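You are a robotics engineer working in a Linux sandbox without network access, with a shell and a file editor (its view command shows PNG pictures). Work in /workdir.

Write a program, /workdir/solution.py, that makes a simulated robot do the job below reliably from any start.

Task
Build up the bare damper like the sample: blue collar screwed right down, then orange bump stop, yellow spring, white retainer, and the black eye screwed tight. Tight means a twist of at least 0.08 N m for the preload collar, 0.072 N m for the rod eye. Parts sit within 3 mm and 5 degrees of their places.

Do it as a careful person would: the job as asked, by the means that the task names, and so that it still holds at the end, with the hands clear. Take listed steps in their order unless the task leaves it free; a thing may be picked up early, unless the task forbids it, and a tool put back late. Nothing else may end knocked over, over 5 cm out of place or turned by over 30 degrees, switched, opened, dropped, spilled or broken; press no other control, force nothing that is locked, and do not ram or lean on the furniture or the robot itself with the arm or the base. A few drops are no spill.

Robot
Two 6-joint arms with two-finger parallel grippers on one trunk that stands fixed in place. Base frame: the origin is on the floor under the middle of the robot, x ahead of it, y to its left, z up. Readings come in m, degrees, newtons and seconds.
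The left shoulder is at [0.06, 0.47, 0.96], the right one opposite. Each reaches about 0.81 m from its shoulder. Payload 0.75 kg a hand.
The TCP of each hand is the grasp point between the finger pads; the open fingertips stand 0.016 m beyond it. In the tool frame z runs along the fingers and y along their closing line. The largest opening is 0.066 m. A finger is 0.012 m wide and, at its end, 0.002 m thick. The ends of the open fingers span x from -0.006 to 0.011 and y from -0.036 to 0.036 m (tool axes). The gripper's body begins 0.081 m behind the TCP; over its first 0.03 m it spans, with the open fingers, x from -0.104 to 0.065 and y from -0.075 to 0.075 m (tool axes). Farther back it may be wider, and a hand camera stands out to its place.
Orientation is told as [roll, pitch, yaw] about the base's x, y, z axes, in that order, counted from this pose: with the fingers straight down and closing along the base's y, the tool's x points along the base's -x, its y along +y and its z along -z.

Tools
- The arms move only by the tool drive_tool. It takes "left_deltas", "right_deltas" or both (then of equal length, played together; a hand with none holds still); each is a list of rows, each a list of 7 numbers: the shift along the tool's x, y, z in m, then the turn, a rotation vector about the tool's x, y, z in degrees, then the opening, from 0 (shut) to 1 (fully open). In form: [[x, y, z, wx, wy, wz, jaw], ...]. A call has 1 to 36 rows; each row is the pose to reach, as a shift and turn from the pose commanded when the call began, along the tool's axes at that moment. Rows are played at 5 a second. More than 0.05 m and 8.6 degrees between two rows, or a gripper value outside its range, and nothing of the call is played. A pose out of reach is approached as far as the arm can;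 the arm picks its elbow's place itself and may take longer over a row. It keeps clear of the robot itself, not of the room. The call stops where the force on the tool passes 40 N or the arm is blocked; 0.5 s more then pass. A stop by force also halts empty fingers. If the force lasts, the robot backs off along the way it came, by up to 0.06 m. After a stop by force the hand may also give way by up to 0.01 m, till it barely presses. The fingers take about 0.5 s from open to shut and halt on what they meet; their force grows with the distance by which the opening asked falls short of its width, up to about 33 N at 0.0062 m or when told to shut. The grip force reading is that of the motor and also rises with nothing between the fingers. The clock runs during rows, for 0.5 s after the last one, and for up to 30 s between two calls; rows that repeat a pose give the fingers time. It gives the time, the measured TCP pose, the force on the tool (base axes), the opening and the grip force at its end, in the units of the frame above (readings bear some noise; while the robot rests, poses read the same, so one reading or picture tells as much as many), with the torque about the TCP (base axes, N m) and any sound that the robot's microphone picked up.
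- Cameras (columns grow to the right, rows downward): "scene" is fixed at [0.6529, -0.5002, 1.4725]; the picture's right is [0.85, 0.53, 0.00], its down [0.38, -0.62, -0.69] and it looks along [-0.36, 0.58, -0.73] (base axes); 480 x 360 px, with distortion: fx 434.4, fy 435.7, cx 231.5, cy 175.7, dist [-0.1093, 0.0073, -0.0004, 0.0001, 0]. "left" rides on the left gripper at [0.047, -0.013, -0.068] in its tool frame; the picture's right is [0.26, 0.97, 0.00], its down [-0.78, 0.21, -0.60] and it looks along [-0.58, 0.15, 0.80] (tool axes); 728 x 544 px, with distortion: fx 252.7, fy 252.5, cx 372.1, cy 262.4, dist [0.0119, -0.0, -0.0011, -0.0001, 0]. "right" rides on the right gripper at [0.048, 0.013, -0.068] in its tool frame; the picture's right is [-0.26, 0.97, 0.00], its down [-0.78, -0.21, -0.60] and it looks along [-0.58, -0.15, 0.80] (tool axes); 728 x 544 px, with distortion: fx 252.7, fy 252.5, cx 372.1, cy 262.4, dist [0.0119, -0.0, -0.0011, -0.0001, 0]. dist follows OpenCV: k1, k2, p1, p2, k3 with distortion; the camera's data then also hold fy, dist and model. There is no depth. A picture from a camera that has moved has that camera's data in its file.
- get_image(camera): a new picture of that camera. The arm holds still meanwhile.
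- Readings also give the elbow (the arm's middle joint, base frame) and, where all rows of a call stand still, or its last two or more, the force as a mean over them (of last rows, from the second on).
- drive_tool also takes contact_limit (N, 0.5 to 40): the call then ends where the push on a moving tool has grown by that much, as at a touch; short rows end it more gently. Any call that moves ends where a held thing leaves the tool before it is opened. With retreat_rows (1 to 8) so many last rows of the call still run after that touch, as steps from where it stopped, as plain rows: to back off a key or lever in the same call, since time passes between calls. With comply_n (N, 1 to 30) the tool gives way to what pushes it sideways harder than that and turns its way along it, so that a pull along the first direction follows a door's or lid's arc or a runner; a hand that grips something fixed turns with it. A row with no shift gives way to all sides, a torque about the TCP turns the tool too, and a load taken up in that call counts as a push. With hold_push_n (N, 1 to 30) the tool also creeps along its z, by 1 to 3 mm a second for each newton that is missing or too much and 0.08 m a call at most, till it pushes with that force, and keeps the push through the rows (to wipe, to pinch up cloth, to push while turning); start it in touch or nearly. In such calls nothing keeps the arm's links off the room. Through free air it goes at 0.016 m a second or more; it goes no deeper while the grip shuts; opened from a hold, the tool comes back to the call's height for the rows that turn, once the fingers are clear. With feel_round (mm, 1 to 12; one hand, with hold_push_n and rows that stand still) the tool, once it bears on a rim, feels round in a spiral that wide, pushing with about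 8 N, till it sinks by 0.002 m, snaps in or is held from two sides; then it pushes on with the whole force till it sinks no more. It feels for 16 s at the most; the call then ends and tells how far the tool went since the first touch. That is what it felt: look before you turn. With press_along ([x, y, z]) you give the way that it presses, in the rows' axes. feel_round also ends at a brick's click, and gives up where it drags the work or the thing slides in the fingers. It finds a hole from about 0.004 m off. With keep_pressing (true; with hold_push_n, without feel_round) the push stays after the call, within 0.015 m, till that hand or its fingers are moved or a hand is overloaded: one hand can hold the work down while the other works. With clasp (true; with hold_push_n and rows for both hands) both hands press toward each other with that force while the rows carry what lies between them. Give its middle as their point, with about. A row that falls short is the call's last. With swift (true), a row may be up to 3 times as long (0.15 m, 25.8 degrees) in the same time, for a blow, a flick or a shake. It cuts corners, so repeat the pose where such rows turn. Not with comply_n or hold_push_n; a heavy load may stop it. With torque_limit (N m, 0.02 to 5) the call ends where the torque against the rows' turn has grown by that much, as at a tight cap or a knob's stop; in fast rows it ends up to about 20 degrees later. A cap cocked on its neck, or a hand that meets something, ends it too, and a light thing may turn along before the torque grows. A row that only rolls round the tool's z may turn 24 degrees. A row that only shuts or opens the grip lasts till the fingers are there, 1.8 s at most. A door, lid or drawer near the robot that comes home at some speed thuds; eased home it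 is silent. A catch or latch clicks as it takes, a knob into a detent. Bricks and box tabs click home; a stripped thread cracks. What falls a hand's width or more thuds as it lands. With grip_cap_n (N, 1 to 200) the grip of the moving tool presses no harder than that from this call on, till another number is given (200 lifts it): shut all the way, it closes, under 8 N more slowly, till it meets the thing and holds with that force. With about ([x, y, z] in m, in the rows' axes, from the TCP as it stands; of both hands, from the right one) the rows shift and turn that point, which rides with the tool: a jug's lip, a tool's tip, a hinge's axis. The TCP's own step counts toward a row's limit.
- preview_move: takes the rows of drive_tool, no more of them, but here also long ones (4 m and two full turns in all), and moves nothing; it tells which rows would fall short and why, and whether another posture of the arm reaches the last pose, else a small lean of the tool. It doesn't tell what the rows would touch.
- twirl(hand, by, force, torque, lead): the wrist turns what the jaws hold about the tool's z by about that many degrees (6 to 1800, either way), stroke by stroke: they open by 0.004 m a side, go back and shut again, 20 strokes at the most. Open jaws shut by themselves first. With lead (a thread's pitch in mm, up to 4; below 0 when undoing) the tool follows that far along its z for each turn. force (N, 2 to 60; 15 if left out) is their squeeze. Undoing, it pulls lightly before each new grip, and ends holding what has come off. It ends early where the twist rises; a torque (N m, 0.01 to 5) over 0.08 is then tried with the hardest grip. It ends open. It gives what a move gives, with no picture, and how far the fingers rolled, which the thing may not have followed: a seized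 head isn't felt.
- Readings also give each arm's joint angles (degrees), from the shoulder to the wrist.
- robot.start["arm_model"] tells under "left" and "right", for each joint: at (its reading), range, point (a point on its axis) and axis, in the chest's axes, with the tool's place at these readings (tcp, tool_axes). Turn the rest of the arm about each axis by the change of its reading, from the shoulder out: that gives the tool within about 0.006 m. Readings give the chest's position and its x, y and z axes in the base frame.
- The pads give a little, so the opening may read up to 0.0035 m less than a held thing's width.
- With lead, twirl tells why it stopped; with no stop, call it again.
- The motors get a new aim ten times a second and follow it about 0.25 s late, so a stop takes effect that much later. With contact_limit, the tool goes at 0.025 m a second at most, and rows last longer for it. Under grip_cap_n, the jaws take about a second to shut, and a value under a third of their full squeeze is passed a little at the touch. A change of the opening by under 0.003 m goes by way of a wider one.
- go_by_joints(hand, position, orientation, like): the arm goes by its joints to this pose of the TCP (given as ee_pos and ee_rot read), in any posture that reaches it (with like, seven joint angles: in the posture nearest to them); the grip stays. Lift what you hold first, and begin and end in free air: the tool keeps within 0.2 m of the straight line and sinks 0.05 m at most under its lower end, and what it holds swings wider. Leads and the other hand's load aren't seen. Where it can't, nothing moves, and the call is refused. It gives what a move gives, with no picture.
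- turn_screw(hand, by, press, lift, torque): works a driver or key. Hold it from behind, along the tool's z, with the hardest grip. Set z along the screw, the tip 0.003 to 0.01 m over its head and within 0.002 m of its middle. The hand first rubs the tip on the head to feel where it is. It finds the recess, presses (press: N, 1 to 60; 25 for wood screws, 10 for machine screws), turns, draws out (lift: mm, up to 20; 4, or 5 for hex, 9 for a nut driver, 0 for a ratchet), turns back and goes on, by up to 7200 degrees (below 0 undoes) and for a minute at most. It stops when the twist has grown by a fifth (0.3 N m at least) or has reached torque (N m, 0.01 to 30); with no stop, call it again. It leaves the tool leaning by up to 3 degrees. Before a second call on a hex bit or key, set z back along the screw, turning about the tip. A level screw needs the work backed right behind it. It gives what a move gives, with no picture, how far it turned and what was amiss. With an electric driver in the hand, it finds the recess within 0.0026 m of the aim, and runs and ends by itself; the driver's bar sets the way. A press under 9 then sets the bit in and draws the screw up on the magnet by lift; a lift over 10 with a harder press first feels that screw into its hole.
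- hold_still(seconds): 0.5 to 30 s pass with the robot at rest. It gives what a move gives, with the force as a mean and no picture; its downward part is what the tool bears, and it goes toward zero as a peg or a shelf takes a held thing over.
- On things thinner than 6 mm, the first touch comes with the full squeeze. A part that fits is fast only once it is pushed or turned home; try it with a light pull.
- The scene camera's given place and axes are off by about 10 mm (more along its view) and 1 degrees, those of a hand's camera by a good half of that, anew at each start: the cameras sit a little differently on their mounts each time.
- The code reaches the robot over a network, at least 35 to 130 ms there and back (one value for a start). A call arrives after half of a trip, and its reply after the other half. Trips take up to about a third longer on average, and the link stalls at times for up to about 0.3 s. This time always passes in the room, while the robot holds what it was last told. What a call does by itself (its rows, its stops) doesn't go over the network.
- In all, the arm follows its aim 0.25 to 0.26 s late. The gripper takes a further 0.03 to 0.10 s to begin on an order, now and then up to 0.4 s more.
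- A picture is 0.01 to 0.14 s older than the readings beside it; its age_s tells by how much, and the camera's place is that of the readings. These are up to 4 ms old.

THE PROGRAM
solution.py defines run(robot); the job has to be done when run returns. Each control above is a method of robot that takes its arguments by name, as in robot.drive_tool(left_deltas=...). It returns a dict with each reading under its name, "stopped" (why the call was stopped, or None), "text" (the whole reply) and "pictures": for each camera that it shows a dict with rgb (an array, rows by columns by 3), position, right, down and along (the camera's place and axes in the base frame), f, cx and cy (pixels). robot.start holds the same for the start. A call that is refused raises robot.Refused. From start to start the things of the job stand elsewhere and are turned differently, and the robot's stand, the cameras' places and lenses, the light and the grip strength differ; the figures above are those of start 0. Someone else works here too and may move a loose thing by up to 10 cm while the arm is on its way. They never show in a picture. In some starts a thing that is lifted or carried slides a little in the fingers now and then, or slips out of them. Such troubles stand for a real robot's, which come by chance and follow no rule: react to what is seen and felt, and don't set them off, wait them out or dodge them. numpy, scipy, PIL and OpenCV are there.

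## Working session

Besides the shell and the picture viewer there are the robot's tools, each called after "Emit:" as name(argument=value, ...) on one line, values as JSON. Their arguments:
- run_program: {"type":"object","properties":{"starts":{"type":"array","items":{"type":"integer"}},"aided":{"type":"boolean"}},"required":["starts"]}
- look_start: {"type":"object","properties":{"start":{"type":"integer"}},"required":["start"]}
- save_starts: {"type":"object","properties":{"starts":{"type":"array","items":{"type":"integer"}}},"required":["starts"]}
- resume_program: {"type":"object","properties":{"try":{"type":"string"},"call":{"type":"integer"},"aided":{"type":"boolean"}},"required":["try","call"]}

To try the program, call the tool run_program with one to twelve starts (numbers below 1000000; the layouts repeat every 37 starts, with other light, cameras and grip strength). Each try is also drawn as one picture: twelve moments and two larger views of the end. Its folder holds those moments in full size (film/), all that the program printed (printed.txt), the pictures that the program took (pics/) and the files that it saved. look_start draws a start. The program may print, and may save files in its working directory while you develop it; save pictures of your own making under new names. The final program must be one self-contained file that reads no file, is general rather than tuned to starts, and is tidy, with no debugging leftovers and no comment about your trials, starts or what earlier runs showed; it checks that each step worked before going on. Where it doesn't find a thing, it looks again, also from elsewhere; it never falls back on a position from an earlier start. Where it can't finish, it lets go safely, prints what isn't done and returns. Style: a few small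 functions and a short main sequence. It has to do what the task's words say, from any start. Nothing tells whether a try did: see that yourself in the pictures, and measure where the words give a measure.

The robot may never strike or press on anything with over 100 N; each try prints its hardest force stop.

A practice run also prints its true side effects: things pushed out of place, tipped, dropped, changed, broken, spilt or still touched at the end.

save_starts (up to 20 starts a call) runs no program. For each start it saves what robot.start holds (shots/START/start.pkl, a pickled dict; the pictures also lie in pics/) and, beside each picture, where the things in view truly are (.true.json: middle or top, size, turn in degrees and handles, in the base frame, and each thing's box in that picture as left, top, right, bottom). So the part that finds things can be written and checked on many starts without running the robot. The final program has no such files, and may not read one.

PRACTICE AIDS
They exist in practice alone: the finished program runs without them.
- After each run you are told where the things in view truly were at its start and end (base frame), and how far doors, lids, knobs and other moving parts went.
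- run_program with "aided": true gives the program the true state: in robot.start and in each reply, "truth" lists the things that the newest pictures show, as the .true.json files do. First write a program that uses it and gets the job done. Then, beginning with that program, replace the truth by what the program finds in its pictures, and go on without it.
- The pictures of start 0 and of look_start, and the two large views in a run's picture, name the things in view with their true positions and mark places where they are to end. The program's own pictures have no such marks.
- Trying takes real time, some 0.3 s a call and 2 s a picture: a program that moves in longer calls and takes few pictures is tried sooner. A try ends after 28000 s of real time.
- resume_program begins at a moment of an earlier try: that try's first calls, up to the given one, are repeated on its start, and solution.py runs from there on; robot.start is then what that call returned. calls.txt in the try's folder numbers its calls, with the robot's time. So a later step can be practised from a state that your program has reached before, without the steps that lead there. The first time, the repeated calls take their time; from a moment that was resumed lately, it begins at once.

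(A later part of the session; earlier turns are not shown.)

```bash
cd /workdir; cat src/80_job.py; cat harness.py; cat build.py; cat dev_solution.py
```

```text
# ---------------------------------------------------------------- the job

SURVEY = [((0.30, 0.20, 1.02), (0, -15, -20)), ((0.28, 0.10, 1.00), (0, -20, 5)), ((0.36, 0.06, 0.97), (0, -10, 45)),
          ((0.34, 0.00, 0.98), (0, -5, -55)), ((0.42, 0.10, 0.97), (15, 10, -45)), ((0.45, 0.12, 0.98), (0, -15, -100)),
          ((0.50, 0.20, 0.98), (0, -20, -140)), ((0.32, 0.22, 0.96), (0, -35, -55))]      # for the left arm
VARIED = [((0, 0, 0), 0), ((-0.03, 0.03, 0), 15), ((0.02, -0.03, 0), -15)]              # shifts and turns of those
CLEAR = 0.175                                   # height over the table at which things may pass anywhere
ATTEMPTS = 6
ON_TABLE = [0.01, 0.01, 0.001, 1e-4, 1e-4, 1e-4]


def mirrored(arm, position, angles):
    return pose(np.multiply(position, [1, arm.side, 1]), attitude(*np.multiply(angles, [arm.side, 1, arm.side])))


class Bench:
    """What is known of the arms and of the things on the table."""

    def __init__(self, robot):
        self.arms = [Arm(robot, "right"), Arm(robot, "left")]
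        self.places, self.clutter, self.bare = {}, np.zeros((0, 4)), []
        self.mounted, self.brought, self.tours = [], None, 0

    def park(self, arm):
        home = mirrored(arm, (0.25, 0.38, 1.05), (0, 0, 0))
        if norm(gap(home, arm.tool)[:3]) > 0.05:
            arm.move(home, pace=0.045)

    def use(self, arm):
        self.park(self.arms[arm is self.arms[0]])

    def look_round(self):
        """Pictures of the table from both hands, each time from somewhat other places."""
        shift, spin = VARIED[self.tours % len(VARIED)]
        self.tours, views = self.tours + 1, []
        for arm in self.arms:
            self.use(arm)
            for position, angles in SURVEY:
                station = mirrored(arm, np.add(position, shift), np.add(angles, (0, 0, spin)))
                arm.move(arm.drawn_in(station), pace=0.045, jaw=OPENING, rest=4)
                views.append(View(arm))
        return views

    def survey(self):
        """Finds the errors of the arms, the two stands and the parts."""
        for _ in VARIED:
            with suppress(Failed):
                views = self.look_round()
                self.calibration = Calibration(self.arms, views)
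                self.calibration.place_stands(*find_stands(views, GRID, top_view(views, GRID, 0.006)))
                return self.take_stock(views)
        raise Failed("the damper and the sample were not both found")

    def take_stock(self, views):
        """Finds the parts that are still loose, what else stands in the hands' way, and where the table is bare."""
        top, self.places = top_view(views, GRID, 0.009), {}
        for part in PARTS[len(self.mounted):]:
            for score, place in rank_places(part, views, top, self.calibration.stands)[:1]:
                print('  stock', part.name, round(score, 2), TRUTH(part, place))  # dev
                if score > 0.55:
                    self.places[part] = place[:3, 3]
        cells = GRID[::8, ::8][(cv2.blur(top[..., 0], (5, 5)) < 0.5)[::8, ::8] & (top[::8, ::8, 0] > 0)]
        for x, y, radius, _ in self.posts(clutter=False):
            cells = cells[norm(cells - (x, y), axis=1) > radius + 0.008]
        self.clutter = np.c_[cells, np.tile([0.006, 0.055], (len(cells), 1))]
        bare = cv2.blur(likeness(RETAINER, top), (70, 70), borderType=cv2.BORDER_CONSTANT) > 0.93
        self.bare = GRID[::40, ::40][bare[::40, ::40]]

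    @property
    def foot(self):
        """The middle of the damper's stand, on the table."""
        return self.calibration.stand(0)[:3, 3]

    def posts(self, without=None, damper=True, clutter=True):
        """What stands on the table, as rows of x, y, radius and top."""
        rows = [(*place[:2], part.radius + 0.001, part.height) for part, place in self.places.items()
                if part is not without]
        for k in range(not damper, 2):
            shapes = [(0.044, 0.008), (BLOCK[0], BLOCK[2]), (CAP[0], BODY[2]), (ROD[0], ROD[2])]
            shapes += [(radius, top) for radius, _, top in self.calibration.covers[k]]
            rows += [(*self.calibration.stands[k, :2], *shape) for shape in shapes]
        return np.vstack([rows] + [self.clutter] * clutter)

    def plan(self, part, place):
        """The cheapest way to bring a part from a place to the damper: its cost, the hold, the yaw at the table."""
        best = np.inf, None, None
        for arm, lean in itertools.product(self.arms, LEANS):
            yaws = mount_yaws(arm, part, self.foot, lean, self.posts(part, damper=False))
            cost, yaw = mount_cost(part, yaws) + abs(lean - LEANS[0]) / 12, None
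            if cost < best[0] and place is not None:
                extra, yaw = best_pick(arm, part, place, lean, self.posts(part))
                cost += extra
            if cost < best[0]:
                best = cost, Hold(self.calibration, arm, part, lean, yaws), yaw
        return best

    def set_out(self, part):
        """If a part stands awkwardly for the hand that is to mount it, first sets it down in the open."""
        place, posts = self.places[part], self.posts(part)
        direct = self.plan(part, place)[0]
        if direct < 2:
            return
        picks = [(*best_pick(arm, part, place, lean, posts), arm, lean) for arm in self.arms for lean in LEANS]
        cost, yaw, arm, lean = min(picks, key=lambda pick: pick[0] + abs(pick[3] - LEANS[0]) / 40)
        spots = [np.r_[xy, TABLE] for xy in self.bare if (norm(posts[:, :2] - xy, axis=1) - posts[:, 2]).min() > 0.04]
        for free in sorted(spots, key=lambda free: norm(free - self.foot * [0.7, 1, 1]))[:25]:
            extra, free_yaw = best_pick(arm, part, free, lean, posts)
            if extra < 1 and cost + extra + 1 + self.plan(part, free)[0] < min(direct, cost + 5):
                print(part.name, 'set out', round(direct, 2), round(cost, 2), arm.name, lean, free)  # dev
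                held = Hold(self.calibration, arm, part, lean)
                self.bring(held, yaw, lambda: self.put_down(held, spot(free, free_yaw)))
                self.withdraw(arm)
                self.places[part] = free
                return

    def travel(self, arm, T, below=0.02, **options):
        """Goes to a pose over all things; `below` is how far the load hangs under the TCP."""
        height = TABLE + CLEAR + below
        for end in (arm.tool, T):
            arm.move(arm.drawn_in(pose(max(0, height - end[2, 3]) * UP) @ end), **options)
        arm.move(T, rest=3, **options)

    def withdraw(self, arm):
        """Opens the fingers and lifts the hand straight up."""
        for _ in range(3):
            with suppress(Failed):
                if arm.jaw == 0:
                    arm.grip(arm.width + 0.016)
                rise = TABLE + CLEAR + 0.02 - arm.tool[2, 3]
                if rise > 0.01:
                    arm.move(arm.drawn_in(pose(rise * UP) @ arm.tool), pace=0.015, free=False)
                return

    def pick(self, held, yaw):
        """Goes down on a part, looking at it on the way, and grips it. Gives the pose in which it stood."""
        arm, part, hold = held.arm, held.part, inv(held.seat)
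        place, views = pose(self.places[part]), []
        self.use(arm)
        self.travel(arm, arm.drawn_in(spot(place[:3, 3], yaw, 0.05 if part is SPRING else 0.075) @ hold), jaw=OPENING)
        for rise, within, least in ((0.028, 0.012, 0.5), (0.007, 0.008, 0.5), (0, 0.005, 0.25)):
            views.append(View(arm))
            place = fit_part(part, [(view, view.camera) for view in views], place, ON_TABLE, within)
            matches = [agreement(part, view, inv(place) @ view.camera) or 0 for view in views]
            print('  place', np.round(matches, 2), TRUTH(part, place))  # dev
            if not (matches[-1] > least and matches[0] > 0.5):
                raise Failed("it is not where it was")
            target = spot(place[:3, 3], yaw, rise) @ hold
            if rise:
                arm.move(target, pace=0.008, rest=2, jaw=2 * part.radius + 0.018)
            arm.settle(target[:3, 3], within=(0.002, 0.004) if rise else (0.0008, 0.001))
        arm.grip(0)
        print('  grip', (gap(target, arm.tool) * 1000).round(1), arm.width)  # dev
        held.seat = inv(arm.tool) @ spot(place[:3, 3], yaw)
        held.seat[1, 3] = 0
        held.feel()
        return spot(place[:3, 3], yaw)

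    def put_down(self, held, place):
        arm, hold = held.arm, inv(held.seat)
        if norm(held.place[:2, 3] - place[:2, 3]) > 0.015:
            self.travel(arm, arm.drawn_in(pose(0.03 * UP) @ place @ hold), below=hold[2, 3])
        arm.move(pose(0.008 * UP) @ place @ hold, pace=0.008, rest=3)
        arm.move(pose(-0.001 * UP) @ place @ hold, pace=0.003, rest=3, free=False)
        held.let_go()

    def bring(self, held, yaw, deliver):
        """Picks a part up and delivers it; if that fails while it is still held, it is put back."""
        place = self.pick(held, yaw)
        try:
            held.arm.move(held.arm.drawn_in(pose(0.03 * UP) @ held.arm.tool), pace=0.008, rest=3)
            held.look()
            deliver()
        except Failed:
            if held.holds():
                self.put_down(held, place)
            raise

    def thread_on(self, held):
        """Carries a part to the damper and slips it over the rod."""
        self.travel(held.arm, held.at(ROD[2] + 0.02), below=inv(held.seat)[2, 3])
        self.brought = held.part
        if held.part in (COLLAR, SPRING):
            held.sight(held.look())
        held.slip_over({COLLAR: BODY[2], SPRING: STOP.seat + STOP.height}.get(held.part, ROD[2]))

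    def regrip(self, held):
        """Grips a part that has come to lie on the damper; gives its height."""
        part = held.part
        self.use(held.arm)
        self.travel(held.arm, held.at(ROD[2] + 0.02), jaw=2 * part.radius + 0.02)
        held.arm.move(held.at(part.seat + 0.008), pace=0.008, rest=3)
        view = View(held.arm)
        height = height_on_rod(part, view, inv(held.sight(view)) @ view.camera)
        held.take(height, held.yaw)
        return height

    def mount(self, part):
        """Puts a part, from the table or from where it lies on the damper, on its seat."""
        if part in self.places:
            self.set_out(part)
        elif part is not self.brought:
            raise Failed("it was not found")
        cost, held, yaw = self.plan(part, self.places.get(part))
        if held is None:
            raise Failed("no hand can bring it to the damper")
        print(part.name, 'plan', round(cost, 2), held.arm.name, held.lean, yaw and round(np.degrees(yaw)), np.degrees([held.yaws[0], held.yaws[-1]]).round())  # dev
        if part in self.places:
            self.bring(held, yaw, lambda: self.thread_on(held))
            held.work_home(ROD[2])
        else:
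            held.work_home(self.regrip(held))
        self.withdraw(held.arm)
        self.places.pop(part, None)
        self.mounted.append(part)
        self.calibration.covers[0].append((part.radius, part.seat, part.seat + part.height))

    def install(self, part):
        """Mounts one part; after a mishap it looks round and starts again."""
        for _ in range(ATTEMPTS):
            try:
                return self.mount(part)
            except Failed as trouble:
                print(f"The {part.name}: {trouble}.")
                EVENT(part, trouble)  # dev
                for arm in self.arms:
                    self.withdraw(arm)
                self.take_stock(self.look_round())
        raise Failed(f"the {part.name} could not be put on")


def run(robot):
    bench = Bench(robot)
    try:
        bench.survey()
        CHECK('survey', bench)  # dev
        for part in PARTS:
            bench.install(part)
        print("The damper is built up.")
    except (Failed, robot.Refused) as trouble:
        print(f"Stopped: {trouble}. Not done: {', '.join(part.name for part in PARTS[len(bench.mounted):])}.")
    for arm in bench.arms:
        with suppress(Failed, robot.Refused):
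            bench.withdraw(arm)
            bench.park(arm)
"""dev harness: checkpoints for resume_program"""
import pickle,glob,os,sys,traceback,time
import lib
from lib import *
from rec import Rec
def getpart(n): return [p for p in PARTS if p.name==n][0]
Part.__reduce__=lambda s:(getpart,(s.name,))
class P(pickle.Pickler):
    def persistent_id(s,o): return 'robot' if isinstance(o,Rec) else None
def calls(robot): return robot.base+len([e for e in robot.log if e[0] not in('note','start') and 'refused' not in e[2]])
def dbg(*a,**k):
    with open('dbg.txt','a') as f: print(*a,file=f,**k)
if "runs" in os.getcwd() or os.path.basename(sys.argv[0]) in ("replay.py",) or not os.path.basename(sys.argv[0]).startswith(("t_","-")): lib.print=dbg
def save(robot,name,state):
    n=calls(robot)
    with open(f'ck_{name}.pkl','wb') as f: P(f).dump((n,state))
    dbg(f'== checkpoint {name} call {n}')
def load(robot,run,name):
    class U(pickle.Unpickler):
        def persistent_load(s,i): return robot
    n,state=U(open(f'/workdir/runs/{run}/ck_{name}.pkl','rb')).load()
    if robot is not None: robot.base=n
    for a in (state if isinstance(state,Bench) else state[0]).arms:
        if not hasattr(a,'band'): a.band=np.array([a.bias-SLACK,a.bias+SLACK]);a.lead=np.zeros(6)
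    return state
def wrap(f):
    def run(robot):
        robot=Rec(robot);robot.base=0
        def TRUTH(part,place=None):
            t=tr(robot,TN[part.name])
            if not t: return 'T?'
            if place is None: return f"T{np.round(np.array(t['centre'])*1000).astype(int)} y{t['yaw']:.0f} t{t['tilt']}"
            if sys._getframe(1).f_code.co_name=='pick': lib.GAUGE[part.name]=carry(place,(0.037 if part is SPRING else part.height/2)*UP)-t['centre']
            return f"E{((carry(place,(0.037 if part is SPRING else part.height/2)*UP)-t['centre'])*1000).round(1)} t{t['tilt']}/{np.degrees(np.arccos(min(1,place[2,2]))):.0f}"
        lib.TRUTH=TRUTH
        lib.CHECK=lambda n,state:save(robot,n,state)
        def EVENT(part,trouble):
            last=[e for e in robot.log if e[0]=='drive_tool' and 'time' in e[2]][-1]
            h='left' if 'left_deltas' in last[1] else 'right'
            m=f"!! call {calls(robot)} {part.name}: {trouble} hand z{last[2][h+'_ee_pos'][2]} {TRUTH(part)}";print(m);dbg(m)
        lib.EVENT=EVENT
        try: f(robot)
        except Exception as e: dbg(traceback.format_exc());print(repr(e))
        robot.save()
        print(' | '.join(p.name.split()[-1]+' '+TRUTH(p) for p in PARTS))
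    return run
def tr(robot,name):
    for t in robot.truth or []:
        if t['name']==name: return t
TN={'blue collar':'preload collar','orange bump stop':'bump stop','yellow spring':'coil spring','white retainer':'spring retainer','black rod eye':'rod eye'}
def tell(robot,part,label=''):
    t=tr(robot,TN[part.name])
    print('  TRUTH',label,part.name,t and {k:t[k] for k in('centre','yaw','tilt','foot_top_z')})
_drive=Arm.drive
def drive(s,aims,*a,**k):
    q0,a0=s.q.copy(),s.aim.copy()
    r=_drive(s,aims,*a,**k)
    if isinstance(s.robot,Rec): s.robot.note('drive',s.name,a0,np.array(aims),q0,s.q.copy(),s.band.copy())
    return r
Arm.drive=drive
lib.EXTRA=0
_look=Hold.look
def look(s):
    robot=s.arm.robot;before=s.seat.copy();view=_look(s)
    if isinstance(robot,Rec):
        if not hasattr(s,'first'): s.first=before
        with open('looks.pkl','ab') as f: pickle.dump(dict(n=calls(robot),part=s.part.name,before=before,after=s.seat.copy(),first=s.first,tool=s.arm.tool,truth=tr(robot,TN[s.part.name]),gauge=lib.GAUGE.get(s.part.name),lean=s.lean),f)
    return view
Hold.look=look
lib.GAUGE={}
"""python build.py [out] : concatenates src/*.py without the dev lines"""
import glob,sys
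text=''.join(l for f in sorted(glob.glob('/workdir/src/*.py')) for l in open(f) if not l.rstrip().endswith('# dev'))
out=sys.argv[1] if len(sys.argv)>1 else '/workdir/final.py'
open(out,'w').write(text);compile(text,out,'exec');print(out,text.count('\n'),'lines')
import sys
sys.path.insert(0,'/workdir')
import harness

run=harness.wrap(harness.lib.run)
```

Emit:
run_program(starts=[4,6,10,13,14,30,33,2], aided=true)

```text
start 4: the program ran to its end; ended at 977 s after 471 calls; force stops 0; side effects: none; picture: runs/026_start4/film.png
truly, at the start (base frame, m): bump stop middle [0.29, -0.026, 0.756], turned -161.0 degrees; coil spring middle [0.381, 0.045, 0.787], turned 85.0 degrees; spring retainer middle [0.396, -0.177, 0.754], turned 146.0 degrees; preload collar middle [0.348, -0.012, 0.754], turned 54.0 degrees; rod eye middle [0.394, -0.314, 0.765], turned -60.0 degrees; wheel nut middle [0.565, 0.09, 0.78], turned -120.0 degrees; model shock absorber middle [0.567, 0.035, 0.757], turned -90.0 degrees; model shock absorber middle [0.567, 0.0, 0.757], turned -90.0 degrees; hub carrier middle [0.567, 0.089, 0.766], turned -120.0 degrees; hub carrier middle [0.568, 0.136, 0.766], turned -70.0 degrees; shock absorber rod middle [0.592, 0.035, 0.757], slid to -0.0 (shut 0.0, open 0.011); shock absorber rod middle [0.592, 0.0, 0.757], slid to -0.0 (shut 0.0, open 0.011); narrow model wheel middle [0.575, -0.185, 0.771], turned -40.0 degrees; tester switch middle [0.64, 0.06, 0.78], slid to 0.0 (shut 0.0, open 0.01); wide model wheel middle [0.58, -0.29, 0.776], turned -90.0 degrees
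truly, at the end (base frame, m): bump stop middle [0.435, -0.09, 0.844], turned 90.0 degrees; coil spring middle [0.435, -0.09, 0.833], turned 72.0 degrees; spring retainer middle [0.435, -0.09, 0.869], turned -152.0 degrees; preload collar middle [0.435, -0.09, 0.791], turned 42.0 degrees; rod eye middle [0.435, -0.09, 0.889], turned -91.0 degrees; cooling head middle [0.41, -0.505, 0.764], turned -90.0 degrees; cylinder liner middle [0.39, -0.575, 0.755], turned -90.0 degrees; silencer middle [0.515, -0.478, 0.757], turned -90.0 degrees; wide model wheel middle [0.58, -0.29, 0.776], turned -90.0 degrees
truly, parts that move: shock absorber rod slides from 0 (shut) to 11 (open) mm: -0 at the start, -0 to -0 on the way, -0 at the end; tester switch slides from 0 (shut) to 10 (open) mm: 0 at the start, 0 to 0 on the way, 0 at the end; tester knob turns from 0 (shut) to 135 (open) degrees: 45 at the start, 45 to 45 on the way, 45 at the end; servo arm turns from -70 (shut) to 70 (open) degrees: 20 at the start, 20 to 20 on the way, 20 at the end; top desk cabinet drawer slides from 0 (shut) to 315 (open) mm: 0 at the start, 0 to 0 on the way, 0 at the end
!! call 154 orange bump stop: it is not in the fingers hand z0.8681 T[435 -90 875] y89 t3
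!! call 197 orange bump stop: it is not in the fingers hand z0.8572 T[435 -90 874] y89 t3
!! call 242 orange bump stop: it is not in the fingers hand z0.8656 T[435 -90 874] y89 t1
collar T[435 -90 791] y42 t0 | stop T[435 -90 844] y90 t0 | spring T[435 -90 833] y72 t0 | retainer T[435 -90 869] y-152 t0 | eye T[435 -90 889] y-91 t0

start 6: the program ran to its end; ended at 986 s after 515 calls; force stops 0; side effects: none; picture: runs/026_start6/film.png
truly, at the start (base frame, m): bump stop middle [0.393, -0.007, 0.756], turned -110.0 degrees; coil spring middle [0.463, 0.005, 0.787], turned 108.0 degrees; spring retainer middle [0.461, -0.237, 0.754], turned 89.0 degrees; preload collar middle [0.506, -0.064, 0.754], turned -166.0 degrees; rod eye middle [0.382, -0.229, 0.765], turned -159.0 degrees; hub carrier middle [0.618, 0.086, 0.766], turned -70.0 degrees; hub carrier middle [0.617, 0.038, 0.766], turned -120.0 degrees; model shock absorber middle [0.617, -0.015, 0.757], turned -90.0 degrees; model shock absorber middle [0.617, -0.05, 0.757], turned -90.0 degrees; shock absorber rod middle [0.642, -0.015, 0.757], slid to -0.0 (shut 0.0, open 0.011); shock absorber rod middle [0.642, -0.05, 0.757], slid to -0.0 (shut 0.0, open 0.011); tester switch middle [0.69, 0.01, 0.78], slid to 0.0 (shut 0.0, open 0.01); drive shaft middle [0.678, 0.16, 0.753], turned -94.0 degrees
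truly, at the end (base frame, m): bump stop middle [0.485, -0.14, 0.844], turned -133.0 degrees; coil spring middle [0.486, -0.14, 0.833], turned 97.0 degrees; spring retainer middle [0.485, -0.14, 0.869], turned 96.0 degrees; preload collar middle [0.485, -0.14, 0.791], turned 17.0 degrees; rod eye middle [0.485, -0.14, 0.889], turned 71.0 degrees; cooling head middle [0.46, -0.555, 0.764], turned -90.0 degrees; cylinder liner middle [0.44, -0.625, 0.755], turned -90.0 degrees
truly, parts that move: shock absorber rod slides from 0 (shut) to 11 (open) mm: -0 at the start, -0 to -0 on the way, -0 at the end; tester switch slides from 0 (shut) to 10 (open) mm: 0 at the start, 0 to 0 on the way, 0 at the end; tester knob turns from 0 (shut) to 135 (open) degrees: 45 at the start, 45 to 45 on the way, 45 at the end; servo arm turns from -70 (shut) to 70 (open) degrees: 20 at the start, 20 to 20 on the way, 20 at the end; top desk cabinet drawer slides from 0 (shut) to 315 (open) mm: 0 at the start, 0 to 0 on the way, 0 at the end; second desk cabinet drawer slides from 0 (shut) to 315 (open) mm: 0 at the start, 0 to 0 on the way, 0 at the end
!! call 233 yellow spring: it slid in the fingers hand z0.8308 T[464   4 787] y109 t0
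!! call 296 yellow spring: it slid in the fingers hand z0.8276 T[460   2 787] y109 t0
collar T[ 485 -140  791] y17 t0 | stop T[ 485 -140  844] y-133 t0 | spring T[ 486 -140  833] y97 t0 | retainer T[ 485 -140  869] y96 t0 | eye T[ 485 -140  889] y71 t0

start 10: the program ran to its end; ended at 1089 s after 535 calls; force stops 0; side effects: none; picture: runs/026_start10/film.png
truly, at the start (base frame, m): bump stop middle [0.318, 0.037, 0.756], turned 158.0 degrees; coil spring middle [0.402, -0.053, 0.787], turned -101.0 degrees; spring retainer middle [0.346, -0.324, 0.754], turned -148.0 degrees; preload collar middle [0.335, -0.105, 0.754], turned 67.0 degrees; rod eye middle [0.363, -0.271, 0.765], turned 126.0 degrees; hub carrier middle [0.567, 0.038, 0.766], turned -120.0 degrees; model shock absorber middle [0.567, -0.015, 0.757], turned -90.0 degrees; model shock absorber middle [0.567, -0.05, 0.757], turned -90.0 degrees; hub carrier middle [0.568, 0.086, 0.766], turned -70.0 degrees; shock absorber rod middle [0.592, -0.015, 0.757], slid to -0.0 (shut 0.0, open 0.011); shock absorber rod middle [0.592, -0.05, 0.757], slid to -0.0 (shut 0.0, open 0.011); tester switch middle [0.64, 0.01, 0.78], slid to 0.0 (shut 0.0, open 0.01)
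truly, at the end (base frame, m): coil spring middle [0.435, -0.14, 0.833], turned -63.0 degrees; spring retainer middle [0.435, -0.14, 0.869], turned -79.0 degrees; preload collar middle [0.435, -0.14, 0.791], turned 26.0 degrees; rod eye middle [0.435, -0.14, 0.889], turned 41.0 degrees; cooling head middle [0.41, -0.555, 0.764], turned -90.0 degrees; cylinder liner middle [0.39, -0.625, 0.755], turned -90.0 degrees; silencer middle [0.515, -0.528, 0.757], turned -90.0 degrees; wide model wheel middle [0.58, -0.34, 0.776], turned -90.0 degrees
truly, parts that move: shock absorber rod slides from 0 (shut) to 11 (open) mm: -0 at the start, -0 to -0 on the way, -0 at the end; tester switch slides from 0 (shut) to 10 (open) mm: 0 at the start, 0 to 0 on the way, 0 at the end; tester knob turns from 0 (shut) to 135 (open) degrees: 45 at the start, 45 to 45 on the way, 45 at the end; servo arm turns from -70 (shut) to 70 (open) degrees: 20 at the start, 20 to 20 on the way, 20 at the end; top desk cabinet drawer slides from 0 (shut) to 315 (open) mm: 0 at the start, 0 to 0 on the way, 0 at the end; second desk cabinet drawer slides from 0 (shut) to 315 (open) mm: 0 at the start, 0 to 0 on the way, 0 at the end
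!! call 190 yellow spring: it slid in the fingers hand z0.8128 T[402 -53 787] y-101 t0
!! call 247 yellow spring: it slid in the fingers hand z0.8312 T[402 -54 787] y-101 t0
!! call 334 white retainer: it is not where it was hand z0.7991 T[ 308 -288  754] y-152 t0
!! call 406 black rod eye: it was not found hand z0.9342 T[ 363 -271  765] y126 t0
collar T[ 435 -140  791] y26 t0 | stop T[ 435 -140  844] y106 t0 | spring T[ 435 -140  833] y-63 t0 | retainer T[ 435 -140  869] y-79 t0 | eye T[ 435 -140  889] y41 t0

start 13: the program ran to its end; ended at 789 s after 442 calls; force stops 0; side effects: none; picture: runs/026_start13/film.png
truly, at the start (base frame, m): bump stop middle [0.402, -0.03, 0.756], turned 52.0 degrees; coil spring middle [0.365, 0.157, 0.787], turned 107.0 degrees; spring retainer middle [0.553, -0.203, 0.754], turned 110.0 degrees; preload collar middle [0.382, 0.067, 0.754], turned -24.0 degrees; rod eye middle [0.493, -0.184, 0.765], turned -98.0 degrees; wheel nut middle [0.41, 0.247, 0.78], turned -25.0 degrees; wheel nut middle [0.442, 0.216, 0.78], turned -75.0 degrees; hub carrier middle [0.411, 0.25, 0.766], turned -25.0 degrees; hub carrier middle [0.445, 0.216, 0.766], turned -75.0 degrees; model shock absorber middle [0.482, 0.178, 0.757], turned -45.0 degrees; model shock absorber middle [0.507, 0.153, 0.757], turned -45.0 degrees; shock absorber rod middle [0.5, 0.196, 0.757], slid to -0.0 (shut 0.0, open 0.011); shock absorber rod middle [0.525, 0.171, 0.757], slid to -0.0 (shut 0.0, open 0.011); tester switch middle [0.516, 0.247, 0.78], slid to 0.0 (shut 0.0, open 0.01); drive shaft middle [0.402, 0.345, 0.753], turned -49.0 degrees; tester knob middle [0.541, 0.265, 0.782], turned to 45.0 degrees (shut 0.0, open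 135.0)
truly, at the end (base frame, m): bump stop middle [0.477, -0.003, 0.844], turned 48.0 degrees; coil spring middle [0.478, -0.003, 0.833], turned 121.0 degrees; spring retainer middle [0.477, -0.003, 0.869], turned -69.0 degrees; preload collar middle [0.477, -0.004, 0.791], turned -92.0 degrees; rod eye middle [0.477, -0.004, 0.889], turned -134.0 degrees; drive shaft middle [0.402, 0.345, 0.753], turned -49.0 degrees; drive shaft middle [0.417, 0.361, 0.753], turned -39.0 degrees; hub carrier middle [0.411, 0.25, 0.766], turned -25.0 degrees; hub carrier middle [0.445, 0.216, 0.766], turned -75.0 degrees; tester switch middle [0.516, 0.247, 0.78], slid to 0.0 (shut 0.0, open 0.01); model shock absorber middle [0.482, 0.178, 0.757], turned -45.0 degrees; shock absorber rod middle [0.5, 0.196, 0.757], slid to -0.0 (shut 0.0, open 0.011); servo tester middle [0.549, 0.273, 0.763], turned -45.0 degrees
truly, parts that move: shock absorber rod slides from 0 (shut) to 11 (open) mm: -0 at the start, -0 to -0 on the way, -0 at the end; tester switch slides from 0 (shut) to 10 (open) mm: 0 at the start, 0 to 0 on the way, 0 at the end; tester knob turns from 0 (shut) to 135 (open) degrees: 45 at the start, 45 to 45 on the way, 45 at the end
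collar T[477  -4 791] y-92 t0 | stop T[477  -3 844] y48 t0 | spring T[478  -3 833] y121 t0 | retainer T[477  -3 869] y-69 t0 | eye T[477  -4 889] y-134 t0

start 14: the program ran to its end; ended at 792 s after 376 calls; force stops 0; side effects: none; picture: runs/026_start14/film.png
truly, at the start (base frame, m): bump stop middle [0.335, 0.07, 0.756], turned -84.0 degrees; coil spring middle [0.47, 0.048, 0.787], turned 79.0 degrees; spring retainer middle [0.353, -0.141, 0.754], turned 39.0 degrees; preload collar middle [0.302, 0.019, 0.754], turned 171.0 degrees; rod eye middle [0.286, -0.112, 0.765], turned 158.0 degrees; hub carrier middle [0.567, 0.139, 0.766], turned -120.0 degrees; hub carrier middle [0.568, 0.186, 0.766], turned -70.0 degrees; model shock absorber middle [0.567, 0.085, 0.757], turned -90.0 degrees; model shock absorber middle [0.567, 0.05, 0.757], turned -90.0 degrees; shock absorber rod middle [0.592, 0.085, 0.757], slid to -0.0 (shut 0.0, open 0.011); shock absorber rod middle [0.592, 0.05, 0.757], slid to -0.0 (shut 0.0, open 0.011); tester switch middle [0.64, 0.11, 0.78], slid to 0.0 (shut 0.0, open 0.01); drive shaft middle [0.628, 0.26, 0.753], turned -94.0 degrees; tester knob middle [0.67, 0.105, 0.782], turned to 45.0 degrees (shut 0.0, open 135.0); narrow model wheel middle [0.575, -0.135, 0.771], turned -40.0 degrees; drive shaft middle [0.65, 0.26, 0.753], turned -84.0 degrees
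truly, at the end (base frame, m): bump stop middle [0.435, -0.04, 0.844], turned -114.0 degrees; coil spring middle [0.435, -0.039, 0.833], turned 76.0 degrees; spring retainer middle [0.435, -0.04, 0.869], turned 49.0 degrees; preload collar middle [0.435, -0.04, 0.791], turned 67.0 degrees; rod eye middle [0.435, -0.04, 0.889], turned -18.0 degrees; cooling head middle [0.41, -0.455, 0.764], turned -90.0 degrees; cylinder liner middle [0.39, -0.525, 0.755], turned -90.0 degrees; silencer middle [0.515, -0.428, 0.757], turned -90.0 degrees
truly, parts that move: shock absorber rod slides from 0 (shut) to 11 (open) mm: -0 at the start, -0 to -0 on the way, -0 at the end; tester switch slides from 0 (shut) to 10 (open) mm: 0 at the start, 0 to 0 on the way, 0 at the end; tester knob turns from 0 (shut) to 135 (open) degrees: 45 at the start, 45 to 45 on the way, 45 at the end; servo arm turns from -70 (shut) to 70 (open) degrees: 20 at the start, 20 to 20 on the way, 20 at the end; top desk cabinet drawer slides from 0 (shut) to 315 (open) mm: 0 at the start, 0 to 0 on the way, 0 at the end; second desk cabinet drawer slides from 0 (shut) to 315 (open) mm: 0 at the start, 0 to 0 on the way, 0 at the end
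!! call 244 black rod eye: it is not where it was hand z0.7943 T[ 286 -112  765] y158 t0
collar T[435 -40 791] y67 t0 | stop T[435 -40 844] y-114 t0 | spring T[435 -39 833] y76 t0 | retainer T[435 -40 869] y49 t0 | eye T[435 -40 889] y-18 t0

start 30: the program ran to its end; ended at 845 s after 439 calls; force stops 1, the hardest at 48 N; side effects: none; picture: runs/026_start30/film.png
truly, at the start (base frame, m): bump stop middle [0.324, 0.05, 0.756], turned 104.0 degrees; coil spring middle [0.373, 0.101, 0.787], turned -130.0 degrees; spring retainer middle [0.359, -0.011, 0.754], turned 66.0 degrees; preload collar middle [0.463, 0.083, 0.754], turned 63.0 degrees; rod eye middle [0.393, -0.071, 0.765], turned -121.0 degrees; wide model wheel middle [0.58, -0.19, 0.776], turned -90.0 degrees; hub carrier middle [0.567, 0.189, 0.766], turned -120.0 degrees; model shock absorber middle [0.567, 0.135, 0.757], turned -90.0 degrees; narrow model wheel middle [0.575, -0.085, 0.771], turned -40.0 degrees; model shock absorber middle [0.567, 0.1, 0.757], turned -90.0 degrees; hub carrier middle [0.568, 0.236, 0.766], turned -70.0 degrees; cooling head middle [0.41, -0.405, 0.764], turned -90.0 degrees; shock absorber rod middle [0.592, 0.135, 0.757], slid to -0.0 (shut 0.0, open 0.011); shock absorber rod middle [0.592, 0.1, 0.757], slid to -0.0 (shut 0.0, open 0.011); tester switch middle [0.64, 0.16, 0.78], slid to 0.0 (shut 0.0, open 0.01); silencer middle [0.515, -0.378, 0.757], turned -90.0 degrees
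truly, at the end (base frame, m): bump stop middle [0.435, 0.01, 0.844], turned 94.0 degrees; coil spring middle [0.435, 0.01, 0.833], turned -145.0 degrees; spring retainer middle [0.435, 0.01, 0.869], turned 92.0 degrees; preload collar middle [0.435, 0.01, 0.791], turned -148.0 degrees; rod eye middle [0.435, 0.01, 0.889], turned 163.0 degrees; cooling head middle [0.41, -0.405, 0.764], turned -90.0 degrees; cylinder liner middle [0.39, -0.475, 0.755], turned -90.0 degrees; silencer middle [0.515, -0.378, 0.757], turned -90.0 degrees
truly, parts that move: shock absorber rod slides from 0 (shut) to 11 (open) mm: -0 at the start, -0 to -0 on the way, -0 at the end; tester switch slides from 0 (shut) to 10 (open) mm: 0 at the start, 0 to 0 on the way, 0 at the end; tester knob turns from 0 (shut) to 135 (open) degrees: 45 at the start, 45 to 45 on the way, 45 at the end; servo arm turns from -70 (shut) to 70 (open) degrees: 20 at the start, 20 to 20 on the way, 20 at the end; top desk cabinet drawer slides from 0 (shut) to 315 (open) mm: 0 at the start, 0 to 0 on the way, 0 at the end; second desk cabinet drawer slides from 0 (shut) to 315 (open) mm: 0 at the start, 0 to 0 on the way, 0 at the end
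!! call 191 orange bump stop: the hand met something hand z0.8857 T[435  10 874] y95 t1
collar T[435  10 791] y-148 t0 | stop T[435  10 844] y94 t0 | spring T[435  10 833] y-145 t0 | retainer T[435  10 869] y92 t0 | eye T[435  10 889] y163 t0

start 33: the program ran to its end; ended at 844 s after 409 calls; force stops 0; side effects: none; picture: runs/026_start33/film.png
truly, at the start (base frame, m): bump stop middle [0.418, -0.033, 0.756], turned -161.0 degrees; coil spring middle [0.479, 0.113, 0.787], turned -132.0 degrees; spring retainer middle [0.373, -0.217, 0.754], turned 172.0 degrees; preload collar middle [0.509, -0.031, 0.754], turned 117.0 degrees; rod eye middle [0.318, -0.224, 0.765], turned -119.0 degrees; wheel nut middle [0.565, 0.085, 0.78], turned -70.0 degrees; wheel nut middle [0.565, 0.04, 0.78], turned -120.0 degrees; narrow model wheel middle [0.575, -0.235, 0.771], turned -40.0 degrees; hub carrier middle [0.568, 0.086, 0.766], turned -70.0 degrees; hub carrier middle [0.567, 0.039, 0.766], turned -120.0 degrees; model shock absorber middle [0.567, -0.015, 0.757], turned -90.0 degrees; wide model wheel middle [0.58, -0.34, 0.776], turned -90.0 degrees; model shock absorber middle [0.567, -0.05, 0.757], turned -90.0 degrees; shock absorber rod middle [0.592, -0.015, 0.757], slid to -0.0 (shut 0.0, open 0.011); shock absorber rod middle [0.592, -0.05, 0.757], slid to -0.0 (shut 0.0, open 0.011); tester switch middle [0.64, 0.01, 0.78], slid to 0.0 (shut 0.0, open 0.01)
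truly, at the end (base frame, m): bump stop middle [0.435, -0.14, 0.844], turned -132.0 degrees; coil spring middle [0.434, -0.14, 0.833], turned -147.0 degrees; spring retainer middle [0.435, -0.14, 0.869], turned -147.0 degrees; preload collar middle [0.435, -0.14, 0.791], turned 111.0 degrees; rod eye middle [0.435, -0.14, 0.889], turned 159.0 degrees; cooling head middle [0.41, -0.555, 0.764], turned -90.0 degrees; cylinder liner middle [0.39, -0.625, 0.755], turned -90.0 degrees; silencer middle [0.515, -0.528, 0.757], turned -90.0 degrees; wide model wheel middle [0.58, -0.34, 0.776], turned -90.0 degrees; narrow model wheel middle [0.575, -0.235, 0.771], turned -40.0 degrees
truly, parts that move: shock absorber rod slides from 0 (shut) to 11 (open) mm: -0 at the start, -0 to -0 on the way, -0 at the end; tester switch slides from 0 (shut) to 10 (open) mm: 0 at the start, 0 to 0 on the way, 0 at the end; tester knob turns from 0 (shut) to 135 (open) degrees: 45 at the start, 45 to 45 on the way, 45 at the end; servo arm turns from -70 (shut) to 70 (open) degrees: 20 at the start, 20 to 20 on the way, 20 at the end
!! call 41 blue collar: it is not where it was hand z0.7999 T[481  42 754] y118 t0
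collar T[ 435 -140  791] y111 t0 | stop T[ 435 -140  844] y-132 t0 | spring T[ 434 -140  833] y-147 t0 | retainer T[ 435 -140  869] y-147 t0 | eye T[ 435 -140  889] y159 t0

start 2: the program ran to its end; ended at 1122 s after 591 calls; force stops 1, the hardest at 40 N; side effects: none; picture: runs/026_start2/film.png
truly, at the start (base frame, m): bump stop middle [0.36, 0.106, 0.756], turned -29.0 degrees; coil spring middle [0.457, 0.112, 0.787], turned -39.0 degrees; spring retainer middle [0.442, -0.115, 0.754], turned -22.0 degrees; preload collar middle [0.409, 0.051, 0.754], turned -171.0 degrees; rod eye middle [0.509, -0.087, 0.765], turned -126.0 degrees; hub carrier middle [0.617, 0.189, 0.766], turned -120.0 degrees; hub carrier middle [0.618, 0.236, 0.766], turned -70.0 degrees; model shock absorber middle [0.617, 0.135, 0.757], turned -90.0 degrees; model shock absorber middle [0.617, 0.1, 0.757], turned -90.0 degrees; shock absorber rod middle [0.642, 0.135, 0.757], slid to -0.0 (shut 0.0, open 0.011); shock absorber rod middle [0.642, 0.1, 0.757], slid to -0.0 (shut 0.0, open 0.011); tester switch middle [0.69, 0.16, 0.78], slid to 0.0 (shut 0.0, open 0.01); drive shaft middle [0.678, 0.31, 0.753], turned -94.0 degrees; tester knob middle [0.72, 0.155, 0.782], turned to 45.0 degrees (shut 0.0, open 135.0)
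truly, at the end (base frame, m): bump stop middle [0.485, 0.01, 0.844], turned -47.0 degrees; coil spring middle [0.486, 0.009, 0.833], turned -45.0 degrees; spring retainer middle [0.602, 0.056, 0.754], turned -11.0 degrees; preload collar middle [0.485, 0.01, 0.791], turned -154.0 degrees; rod eye middle [0.509, -0.087, 0.765], turned -126.0 degrees; cooling head middle [0.46, -0.405, 0.764], turned -90.0 degrees; cylinder liner middle [0.44, -0.475, 0.755], turned -90.0 degrees; silencer middle [0.565, -0.378, 0.757], turned -90.0 degrees
truly, parts that move: shock absorber rod slides from 0 (shut) to 11 (open) mm: -0 at the start, -0 to -0 on the way, -0 at the end; tester switch slides from 0 (shut) to 10 (open) mm: 0 at the start, 0 to 0 on the way, 0 at the end; tester knob turns from 0 (shut) to 135 (open) degrees: 45 at the start, 45 to 45 on the way, 45 at the end; servo arm turns from -70 (shut) to 70 (open) degrees: 20 at the start, 20 to 20 on the way, 20 at the end; top desk cabinet drawer slides from 0 (shut) to 315 (open) mm: 0 at the start, 0 to 0 on the way, 0 at the end
!! call 199 orange bump stop: the hand met something hand z0.7709 T[360 106 756] y-28 t0
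!! call 385 white retainer: it slipped out of the fingers hand z0.9227 T[602  56 754] y-11 t180
!! call 420 white retainer: no hand can bring it to the damper hand z0.9507 T[602  56 754] y-11 t180
!! call 454 white retainer: no hand can bring it to the damper hand z0.9531 T[602  56 754] y-11 t180
!! call 488 white retainer: no hand can bring it to the damper hand z0.9606 T[602  56 754] y-11 t180
!! call 522 white retainer: no hand can bring it to the damper hand z0.9497 T[602  56 754] y-11 t180
!! call 556 white retainer: no hand can bring it to the damper hand z0.9522 T[602  56 754] y-11 t180
collar T[485  10 791] y-154 t0 | stop T[485  10 844] y-47 t0 | spring T[486   9 833] y-45 t0 | retainer T[602  56 754] y-11 t180 | eye T[509 -87 765] y-126 t0
```

```bash
cd /workdir; for s in 4 2; do echo "== $s"; cut -c1-170 runs/026_start$s/dbg.txt | grep -vE "stroke|stock" | head -150; done
```

```text
== 4
== checkpoint survey call 34
blue collar plan 0.37 right 25 57 [-30. 120.]
  place [0.99] E[4.7 2.5 0.6] t0/0
  place [0.99 1.  ] E[4.8 2.7 0. ] t0/0
  place [0.99 1.   1.  ] E[ 4.7  2.8 -0. ] t0/0
  grip [ 0.1 -0.7  0.6  3.5 -2.3 -0. ] 0.0322
  in hand -0.2 [-0.  -0.5 -0.1] E[ 5.5  3.  -0.9] t2/2
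  in hand -0.2 [ 0.   0.2 -0. ] E[ 6.4  3.2 -0.7] t0/0
  in hand -0.2 [-0.3  0.1  0.2] E[ 6.3  3.  -0.8] t0/0
  peck [0. 0.] [ 1.1 -0.3 90.2] [-0.6 -0.5 82.7]
  down [-0.4 -0.2 40.6] T[435 -90 795] y42 t0
  seen -0.8 T[435 -90 792] y43 t0
orange bump stop plan 0.83 right 25 137 [-30. 120.]
  place [1.] E[5.7 1.3 0.8] t0/0
  place [1. 1.] E[ 5.3  1.6 -0. ] t0/0
  place [1.   1.   0.96] E[ 5.1  1.7 -0.3] t0/0
  grip [ 0.6  0.3  0.9  3.4 -2.9  0.5] 0.0158
  in hand 1.1 [-0.6 -0.4 -0.5] E[ 5.8  2.9 -1.2] t0/0
  free sway 11.1
  in hand 1.1 [-1.1  0.3  0.5] E[ 6.1  3.  -1. ] t0/0
  peck [0. 0.] [  0.7   0.  137.7] [ -0.5   0.5 131.1]
  peck [0. 0.] [  0.7   0.  137.7] [ -0.5   0.7 128.7]
  sway 0.9 127.4 T[436 -90 884] y78 t1
  down [  2.    2.9 115.9] T[435 -89 874] y85 t1
  seen 9.3 T[435 -90 874] y86 t1
The orange bump stop: it is not in the fingers.
!! call 154 orange bump stop: it is not in the fingers hand z0.8681 T[435 -90 875] y89 t3
orange bump stop plan 0.0 right 25 None [-30. 120.]
The orange bump stop: it is not in the fingers.
!! call 197 orange bump stop: it is not in the fingers hand z0.8572 T[435 -90 874] y89 t3
orange bump stop plan 0.0 right 25 None [-30. 120.]
The orange bump stop: it is not in the fingers.
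!! call 242 orange bump stop: it is not in the fingers hand z0.8656 T[435 -90 874] y89 t1
orange bump stop plan 0.0 right 25 None [-30. 120.]
  down [-0.   0.1 86.1] T[435 -90 844] y90 t0
  seen -0.8 T[435 -90 844] y90 t0
yellow spring plan 0.0 right 25 58 [-30. 120.]
  place [0.99] E[4.4 2.4 0.8] t0/0
  place [0.99 0.96] E[4.2 2.3 0.9] t0/0
  place [0.99 0.96 0.98] E[4.2 2.5 0.9] t0/0
  grip [-0.3 -0.4 -0.8  4.2  0.  -0.2] 0.0288
  in hand 1.5 [-0.7  0.5 -0. ] E[4.7 2.7 0.8] t0/0
  in hand -5.5 [ 0.2 -0.6 -0.2] E[6.4 2.2 0.4] t1/0
  in hand -0.5 [ 0.5 -0.1  0.3] E[ 5.6  1.7 -0.1] t0/1
  peck [0. 0.] [  1.7  -0.7 106.7] [ 0.3 -0.2 97.9]
  peck [0. 0.] [  1.7  -0.7 106.7] [ 0.5 -1.1 95.4]
  in hand -0.5 [ 0.1  0.1 -0.1] E[5.2 2.5 0.3] t1/0
  down [-0.2  0.6 46.9] T[436 -89 833] y75 t1
  seen 1.0 T[436 -89 833] y75 t0
white retainer plan 0.33 right 25 11 [-30. 120.]
  place [1.] E[6.2 3.1 1. ] t0/0
  place [1. 1.] E[ 6.6  3.4 -0.3] t0/0
  place [1.   1.   0.91] E[ 7.4  3.5 -1.6] t0/0
  grip [ 1.1 -1.6  0.4  2.5 -8.4 -2.4] 0.0313
  in hand 0.8 [ 0.3  0.6 -1.5] E[ 7.5  3.9 -2.4] t0/0
  free sway 9.6
  in hand -0.2 [ 0.5 -0.5 -0.8] E[ 7.1  3.4 -2.5] t0/0
  peck [0. 0.] [  0.7   0.3 137.7] [  0.3   0.2 130.8]
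  sway 0.7 124.6 T[435 -90 880] y180 t0
  down [  0.9   1.  118.8] T[435 -90 874] y180 t0
  twist [ -0.5   1.2 114.9] [-8.7, -4.8, 0.9] T[435 -90 870] y-150 t1 T[435 -90 833] y76 t1
  twist [  1.5   0.1 114.2] [-5.5, -9.1, -0.2] T[435 -90 870] y150 t1 T[436 -90 833] y73 t0
  seen 0.3 T[435 -90 870] y150 t0
black rod eye plan 0.33 right 25 -5 [-30. 120.]
  place [0.98] E[7.5 3.4 0.1] t0/0
  place [0.96 0.96] E[ 8.   3.6 -1. ] t0/0
  place [0.96 0.96 0.9 ] E[ 8.4  3.6 -1.8] t0/0
  grip [  0.5  -0.    1.1   8.7 -15.9  -3.3] 0.0129
  in hand 0.0 [ 0.2  0.9 -0. ] E[ 8.6  3.4 -2.4] t0/0
  free sway 9.1
  in hand 0.5 [ 0.1 -1.1 -0.2] E[ 6.8  3.3 -1.5] t0/0
  peck [0. 0.] [  0.8   0.  137.5] [  0.4  -0.6 130.5]
  sway 0.1 127.2 T[435 -90 893] y-7 t0
  down [  0.1  -0.2 128. ] T[435 -90 894] y-9 t1
  seen -1.5 T[435 -90 889] y-91 t0
The damper is built up.
== 2
== checkpoint survey call 34
blue collar plan 1.73 right 25 26 [ 3. 93.]
  place [1.] E[ 1.2 -5.1  0.6] t0/0
  place [1. 1.] E[ 1.3 -5.1  0.4] t0/0
  place [1. 1. 1.] E[ 1.2 -5.2  0.5] t0/0
  grip [ 2.4  1.   1.3  9.2 -4.9 -2.4] 0.033
  in hand -0.7 [ 1.3  0.3 -1.1] E[ 2.8 -5.6 -1.3] t1/1
  in hand -0.2 [ 1.   0.4 -1.3] E[ 1.1 -5.7 -1.5] t1/0
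  in hand -0.2 [ 0.7  0.3 -1.3] E[ 1.4 -6.2 -1. ] t1/1
  peck [0. 0.] [ 1.4 -0.1 91.2] [ 0.9 -1.  83.7]
  down [ 0.5  0.6 41. ] T[485  10 797] y-150 t0
  seen -1.0 T[485  10 791] y-154 t0
orange bump stop plan 0.46 right 25 62 [ 3. 93.]
  place [1.] E[ 1.5 -5.3  0.3] t0/0
  place [1. 1.] E[ 1.7 -4.7 -0.7] t0/0
  place [1. 1. 1.] E[ 1.6 -4.9 -0.4] t0/0
  grip [ 0.4  0.7  0.2  6.9 -2.3  2.3] 0.0149
  in hand 0.6 [ 0.   0.9 -0.7] E[ 2.8 -4.9 -0.3] t1/1
  free sway 14.4
  in hand 0.1 [ 0.4 -0.  -0.8] E[ 0.7 -6.  -0.9] t1/0
  peck [0. 0.] [  0.7   0.5 142.1] [  0.6   0.6 133.1]
  peck [0. 0.] [  0.7   0.5 142.1] [  0.8   0.6 132.2]
  peck [0. 0.] [  0.7   0.5 142.1] [  0.9   0.2 131.8]
The orange bump stop: the hand met something.
!! call 199 orange bump stop: the hand met something hand z0.7709 T[360 106 756] y-28 t0
orange bump stop plan 0.46 right 25 62 [ 3. 93.]
  place [1.] E[ 1.9 -5.5  0. ] t0/0
  place [1. 1.] E[ 1.8 -5.6  0.2] t0/0
  place [1. 1. 1.] E[ 2.  -5.2 -0.4] t0/0
  grip [ 0.6 -0.5 -0.1  4.3  0.8  1. ] 0.0149
  in hand 2.6 [-0.5  1.2  0.9] E[ 1.2 -5.4  0.5] t1/1
  free sway 13.3
  in hand 0.1 [-0.1 -0.6  0.4] E[-0.  -7.3  0.2] t1/0
  peck [0. 0.] [  1.    0.1 138.2] [  2.7   0.5 137.3]
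  peck [0. 0.] [  1.    0.1 138.2] [  2.2   0.6 135.3]
  peck [0. 0.] [  1.    0.1 138.2] [  2.9   0.7 133.7]
  peck [-1.  0.] [ -1.   -0.6 139.6] [ -1.1  -0.4 133.4]
  peck [-1.  0.] [ -1.   -0.6 139.6] [ -0.9  -0.1 133. ]
  peck [-1.  0.] [ -1.   -0.6 139.6] [ -0.7   0.2 130.1]
  sway 0.6 125.0 T[485  10 881] y-42 t1
  down [  2.    2.4 116. ] T[485  11 874] y-42 t0
  seen 0.0 T[485  10 874] y-42 t0
yellow spring plan 0.64 left 25 -42 [-83. -13.]
  place [1.] E[ 1.3 -4.4  1.1] t0/0
  place [1.   0.95] E[ 1.1 -4.3  1.3] t0/0
  place [1.   0.96 0.98] E[ 1.3 -4.1  1.3] t0/0
  grip [-1.  -0.1  0.3 -4.8 -2.1 -3.1] 0.0286
  in hand 1.0 [-1.1  0.2  0.5] E[ 1.2 -4.2  1.1] t1/1
  in hand -0.5 [ 0.3 -0.  -0.6] E[ 0.1 -5.3  0.7] t0/0
  in hand 0.0 [-0.1 -0.  -0.9] E[ 0.2 -5.   1. ] t1/1
  peck [0. 0.] [  1.   -0.  105.4] [ 0.7 -0.5 96.6]
  in hand 0.5 [ 0.5  0.4 -0.9] E[ 0.4 -4.1  0.8] t0/0
  down [ 0.5 -0.4 47.1] T[486   9 833] y-45 t1
  seen -0.3 T[486   9 833] y-45 t0
white retainer plan 0.8 right 25 13 [ 3. 93.]
  place [1.] E[-2.8 -6.1  1.8] t0/0
  place [1. 1.] E[-2.5 -5.9  1.1] t0/0
  place [1.   1.   0.93] E[-2.3 -6.   0.8] t0/0
  grip [-0.8 -0.1 -0.3  5.7 -9.6  3.5] 0.0307
  in hand 1.3 [-1.3  0.3  0.4] E[-3.2 -6.1  1.4] t2/1
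  free sway 14.6
  in hand -0.2 [-0.3  0.6  0.4] E[-1.8 -8.6  1.1] t1/0
  peck [0. 0.] [  1.9  -0.9 143.4] [  2.1  -0.8 134.7]
  peck [0. 0.] [  1.9  -0.9 143.4] [  2.6  -0.8 134.6]
  peck [0. 0.] [  1.9  -0.9 143.4] [  3.2  -0.9 134.5]
  peck [-1.  0.] [ -0.2  -0.5 140.3] [  1.3  -0.6 134.5]
  peck [-1.  0.] [ -0.2  -0.5 140.3] [  1.3  -0.6 134.5]
  peck [-1.  0.] [ -0.2  -0.5 140.3] [  1.6  -0.6 134.4]
  in hand 0.3 [-0.6  0.3  0.5] E[-1.4 -8.   1.4] t2/1
  peck [1. 0.] [  0.8  -0.2 137.1] [  1.9  -0.6 136.6]
  peck [1. 0.] [  0.8  -0.2 137.1] [  2.3  -0.6 136.5]
  peck [1. 0.] [  0.8  -0.2 137.1] [  2.5  -0.6 136.5]
  peck [0. 0.] [  0.7   0.3 139.4] [  0.8   0.4 136.8]
  peck [0. 0.] [  0.7   0.3 139.4] [  0.9   0.4 136.7]
  peck [0. 0.] [  0.7   0.3 139.4] [  1.8   0.4 136.5]
  in hand -1.2 [ 0.5 -0.2  2.2] E[-2.  -8.5  2.5] t1/0
  peck [-2.  0.] [ -1.8   0.1 140.5] [ -2.2  -0.6 135.7]
  peck [-2.  0.] [ -1.8   0.1 140.5] [ -1.9  -0.7 135.7]
  peck [-2.  0.] [ -1.8   0.1 140.5] [ -1.6  -1.  135.3]
The white retainer: it slipped out of the fingers.
!! call 385 white retainer: it slipped out of the fingers hand z0.9227 T[602  56 754] y-11 t180
The white retainer: no hand can bring it to the damper.
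!! call 420 white retainer: no hand can bring it to the damper hand z0.9507 T[602  56 754] y-11 t180
The white retainer: no hand can bring it to the damper.
!! call 454 white retainer: no hand can bring it to the damper hand z0.9531 T[602  56 754] y-11 t180
The white retainer: no hand can bring it to the damper.
!! call 488 white retainer: no hand can bring it to the damper hand z0.9606 T[602  56 754] y-11 t180
The white retainer: no hand can bring it to the damper.
!! call 522 white retainer: no hand can bring it to the damper hand z0.9497 T[602  56 754] y-11 t180
The white retainer: no hand can bring it to the damper.
!! call 556 white retainer: no hand can bring it to the damper hand z0.9522 T[602  56 754] y-11 t180
Stopped: the white retainer could not be put on. Not done: white retainer, black rod eye.
```

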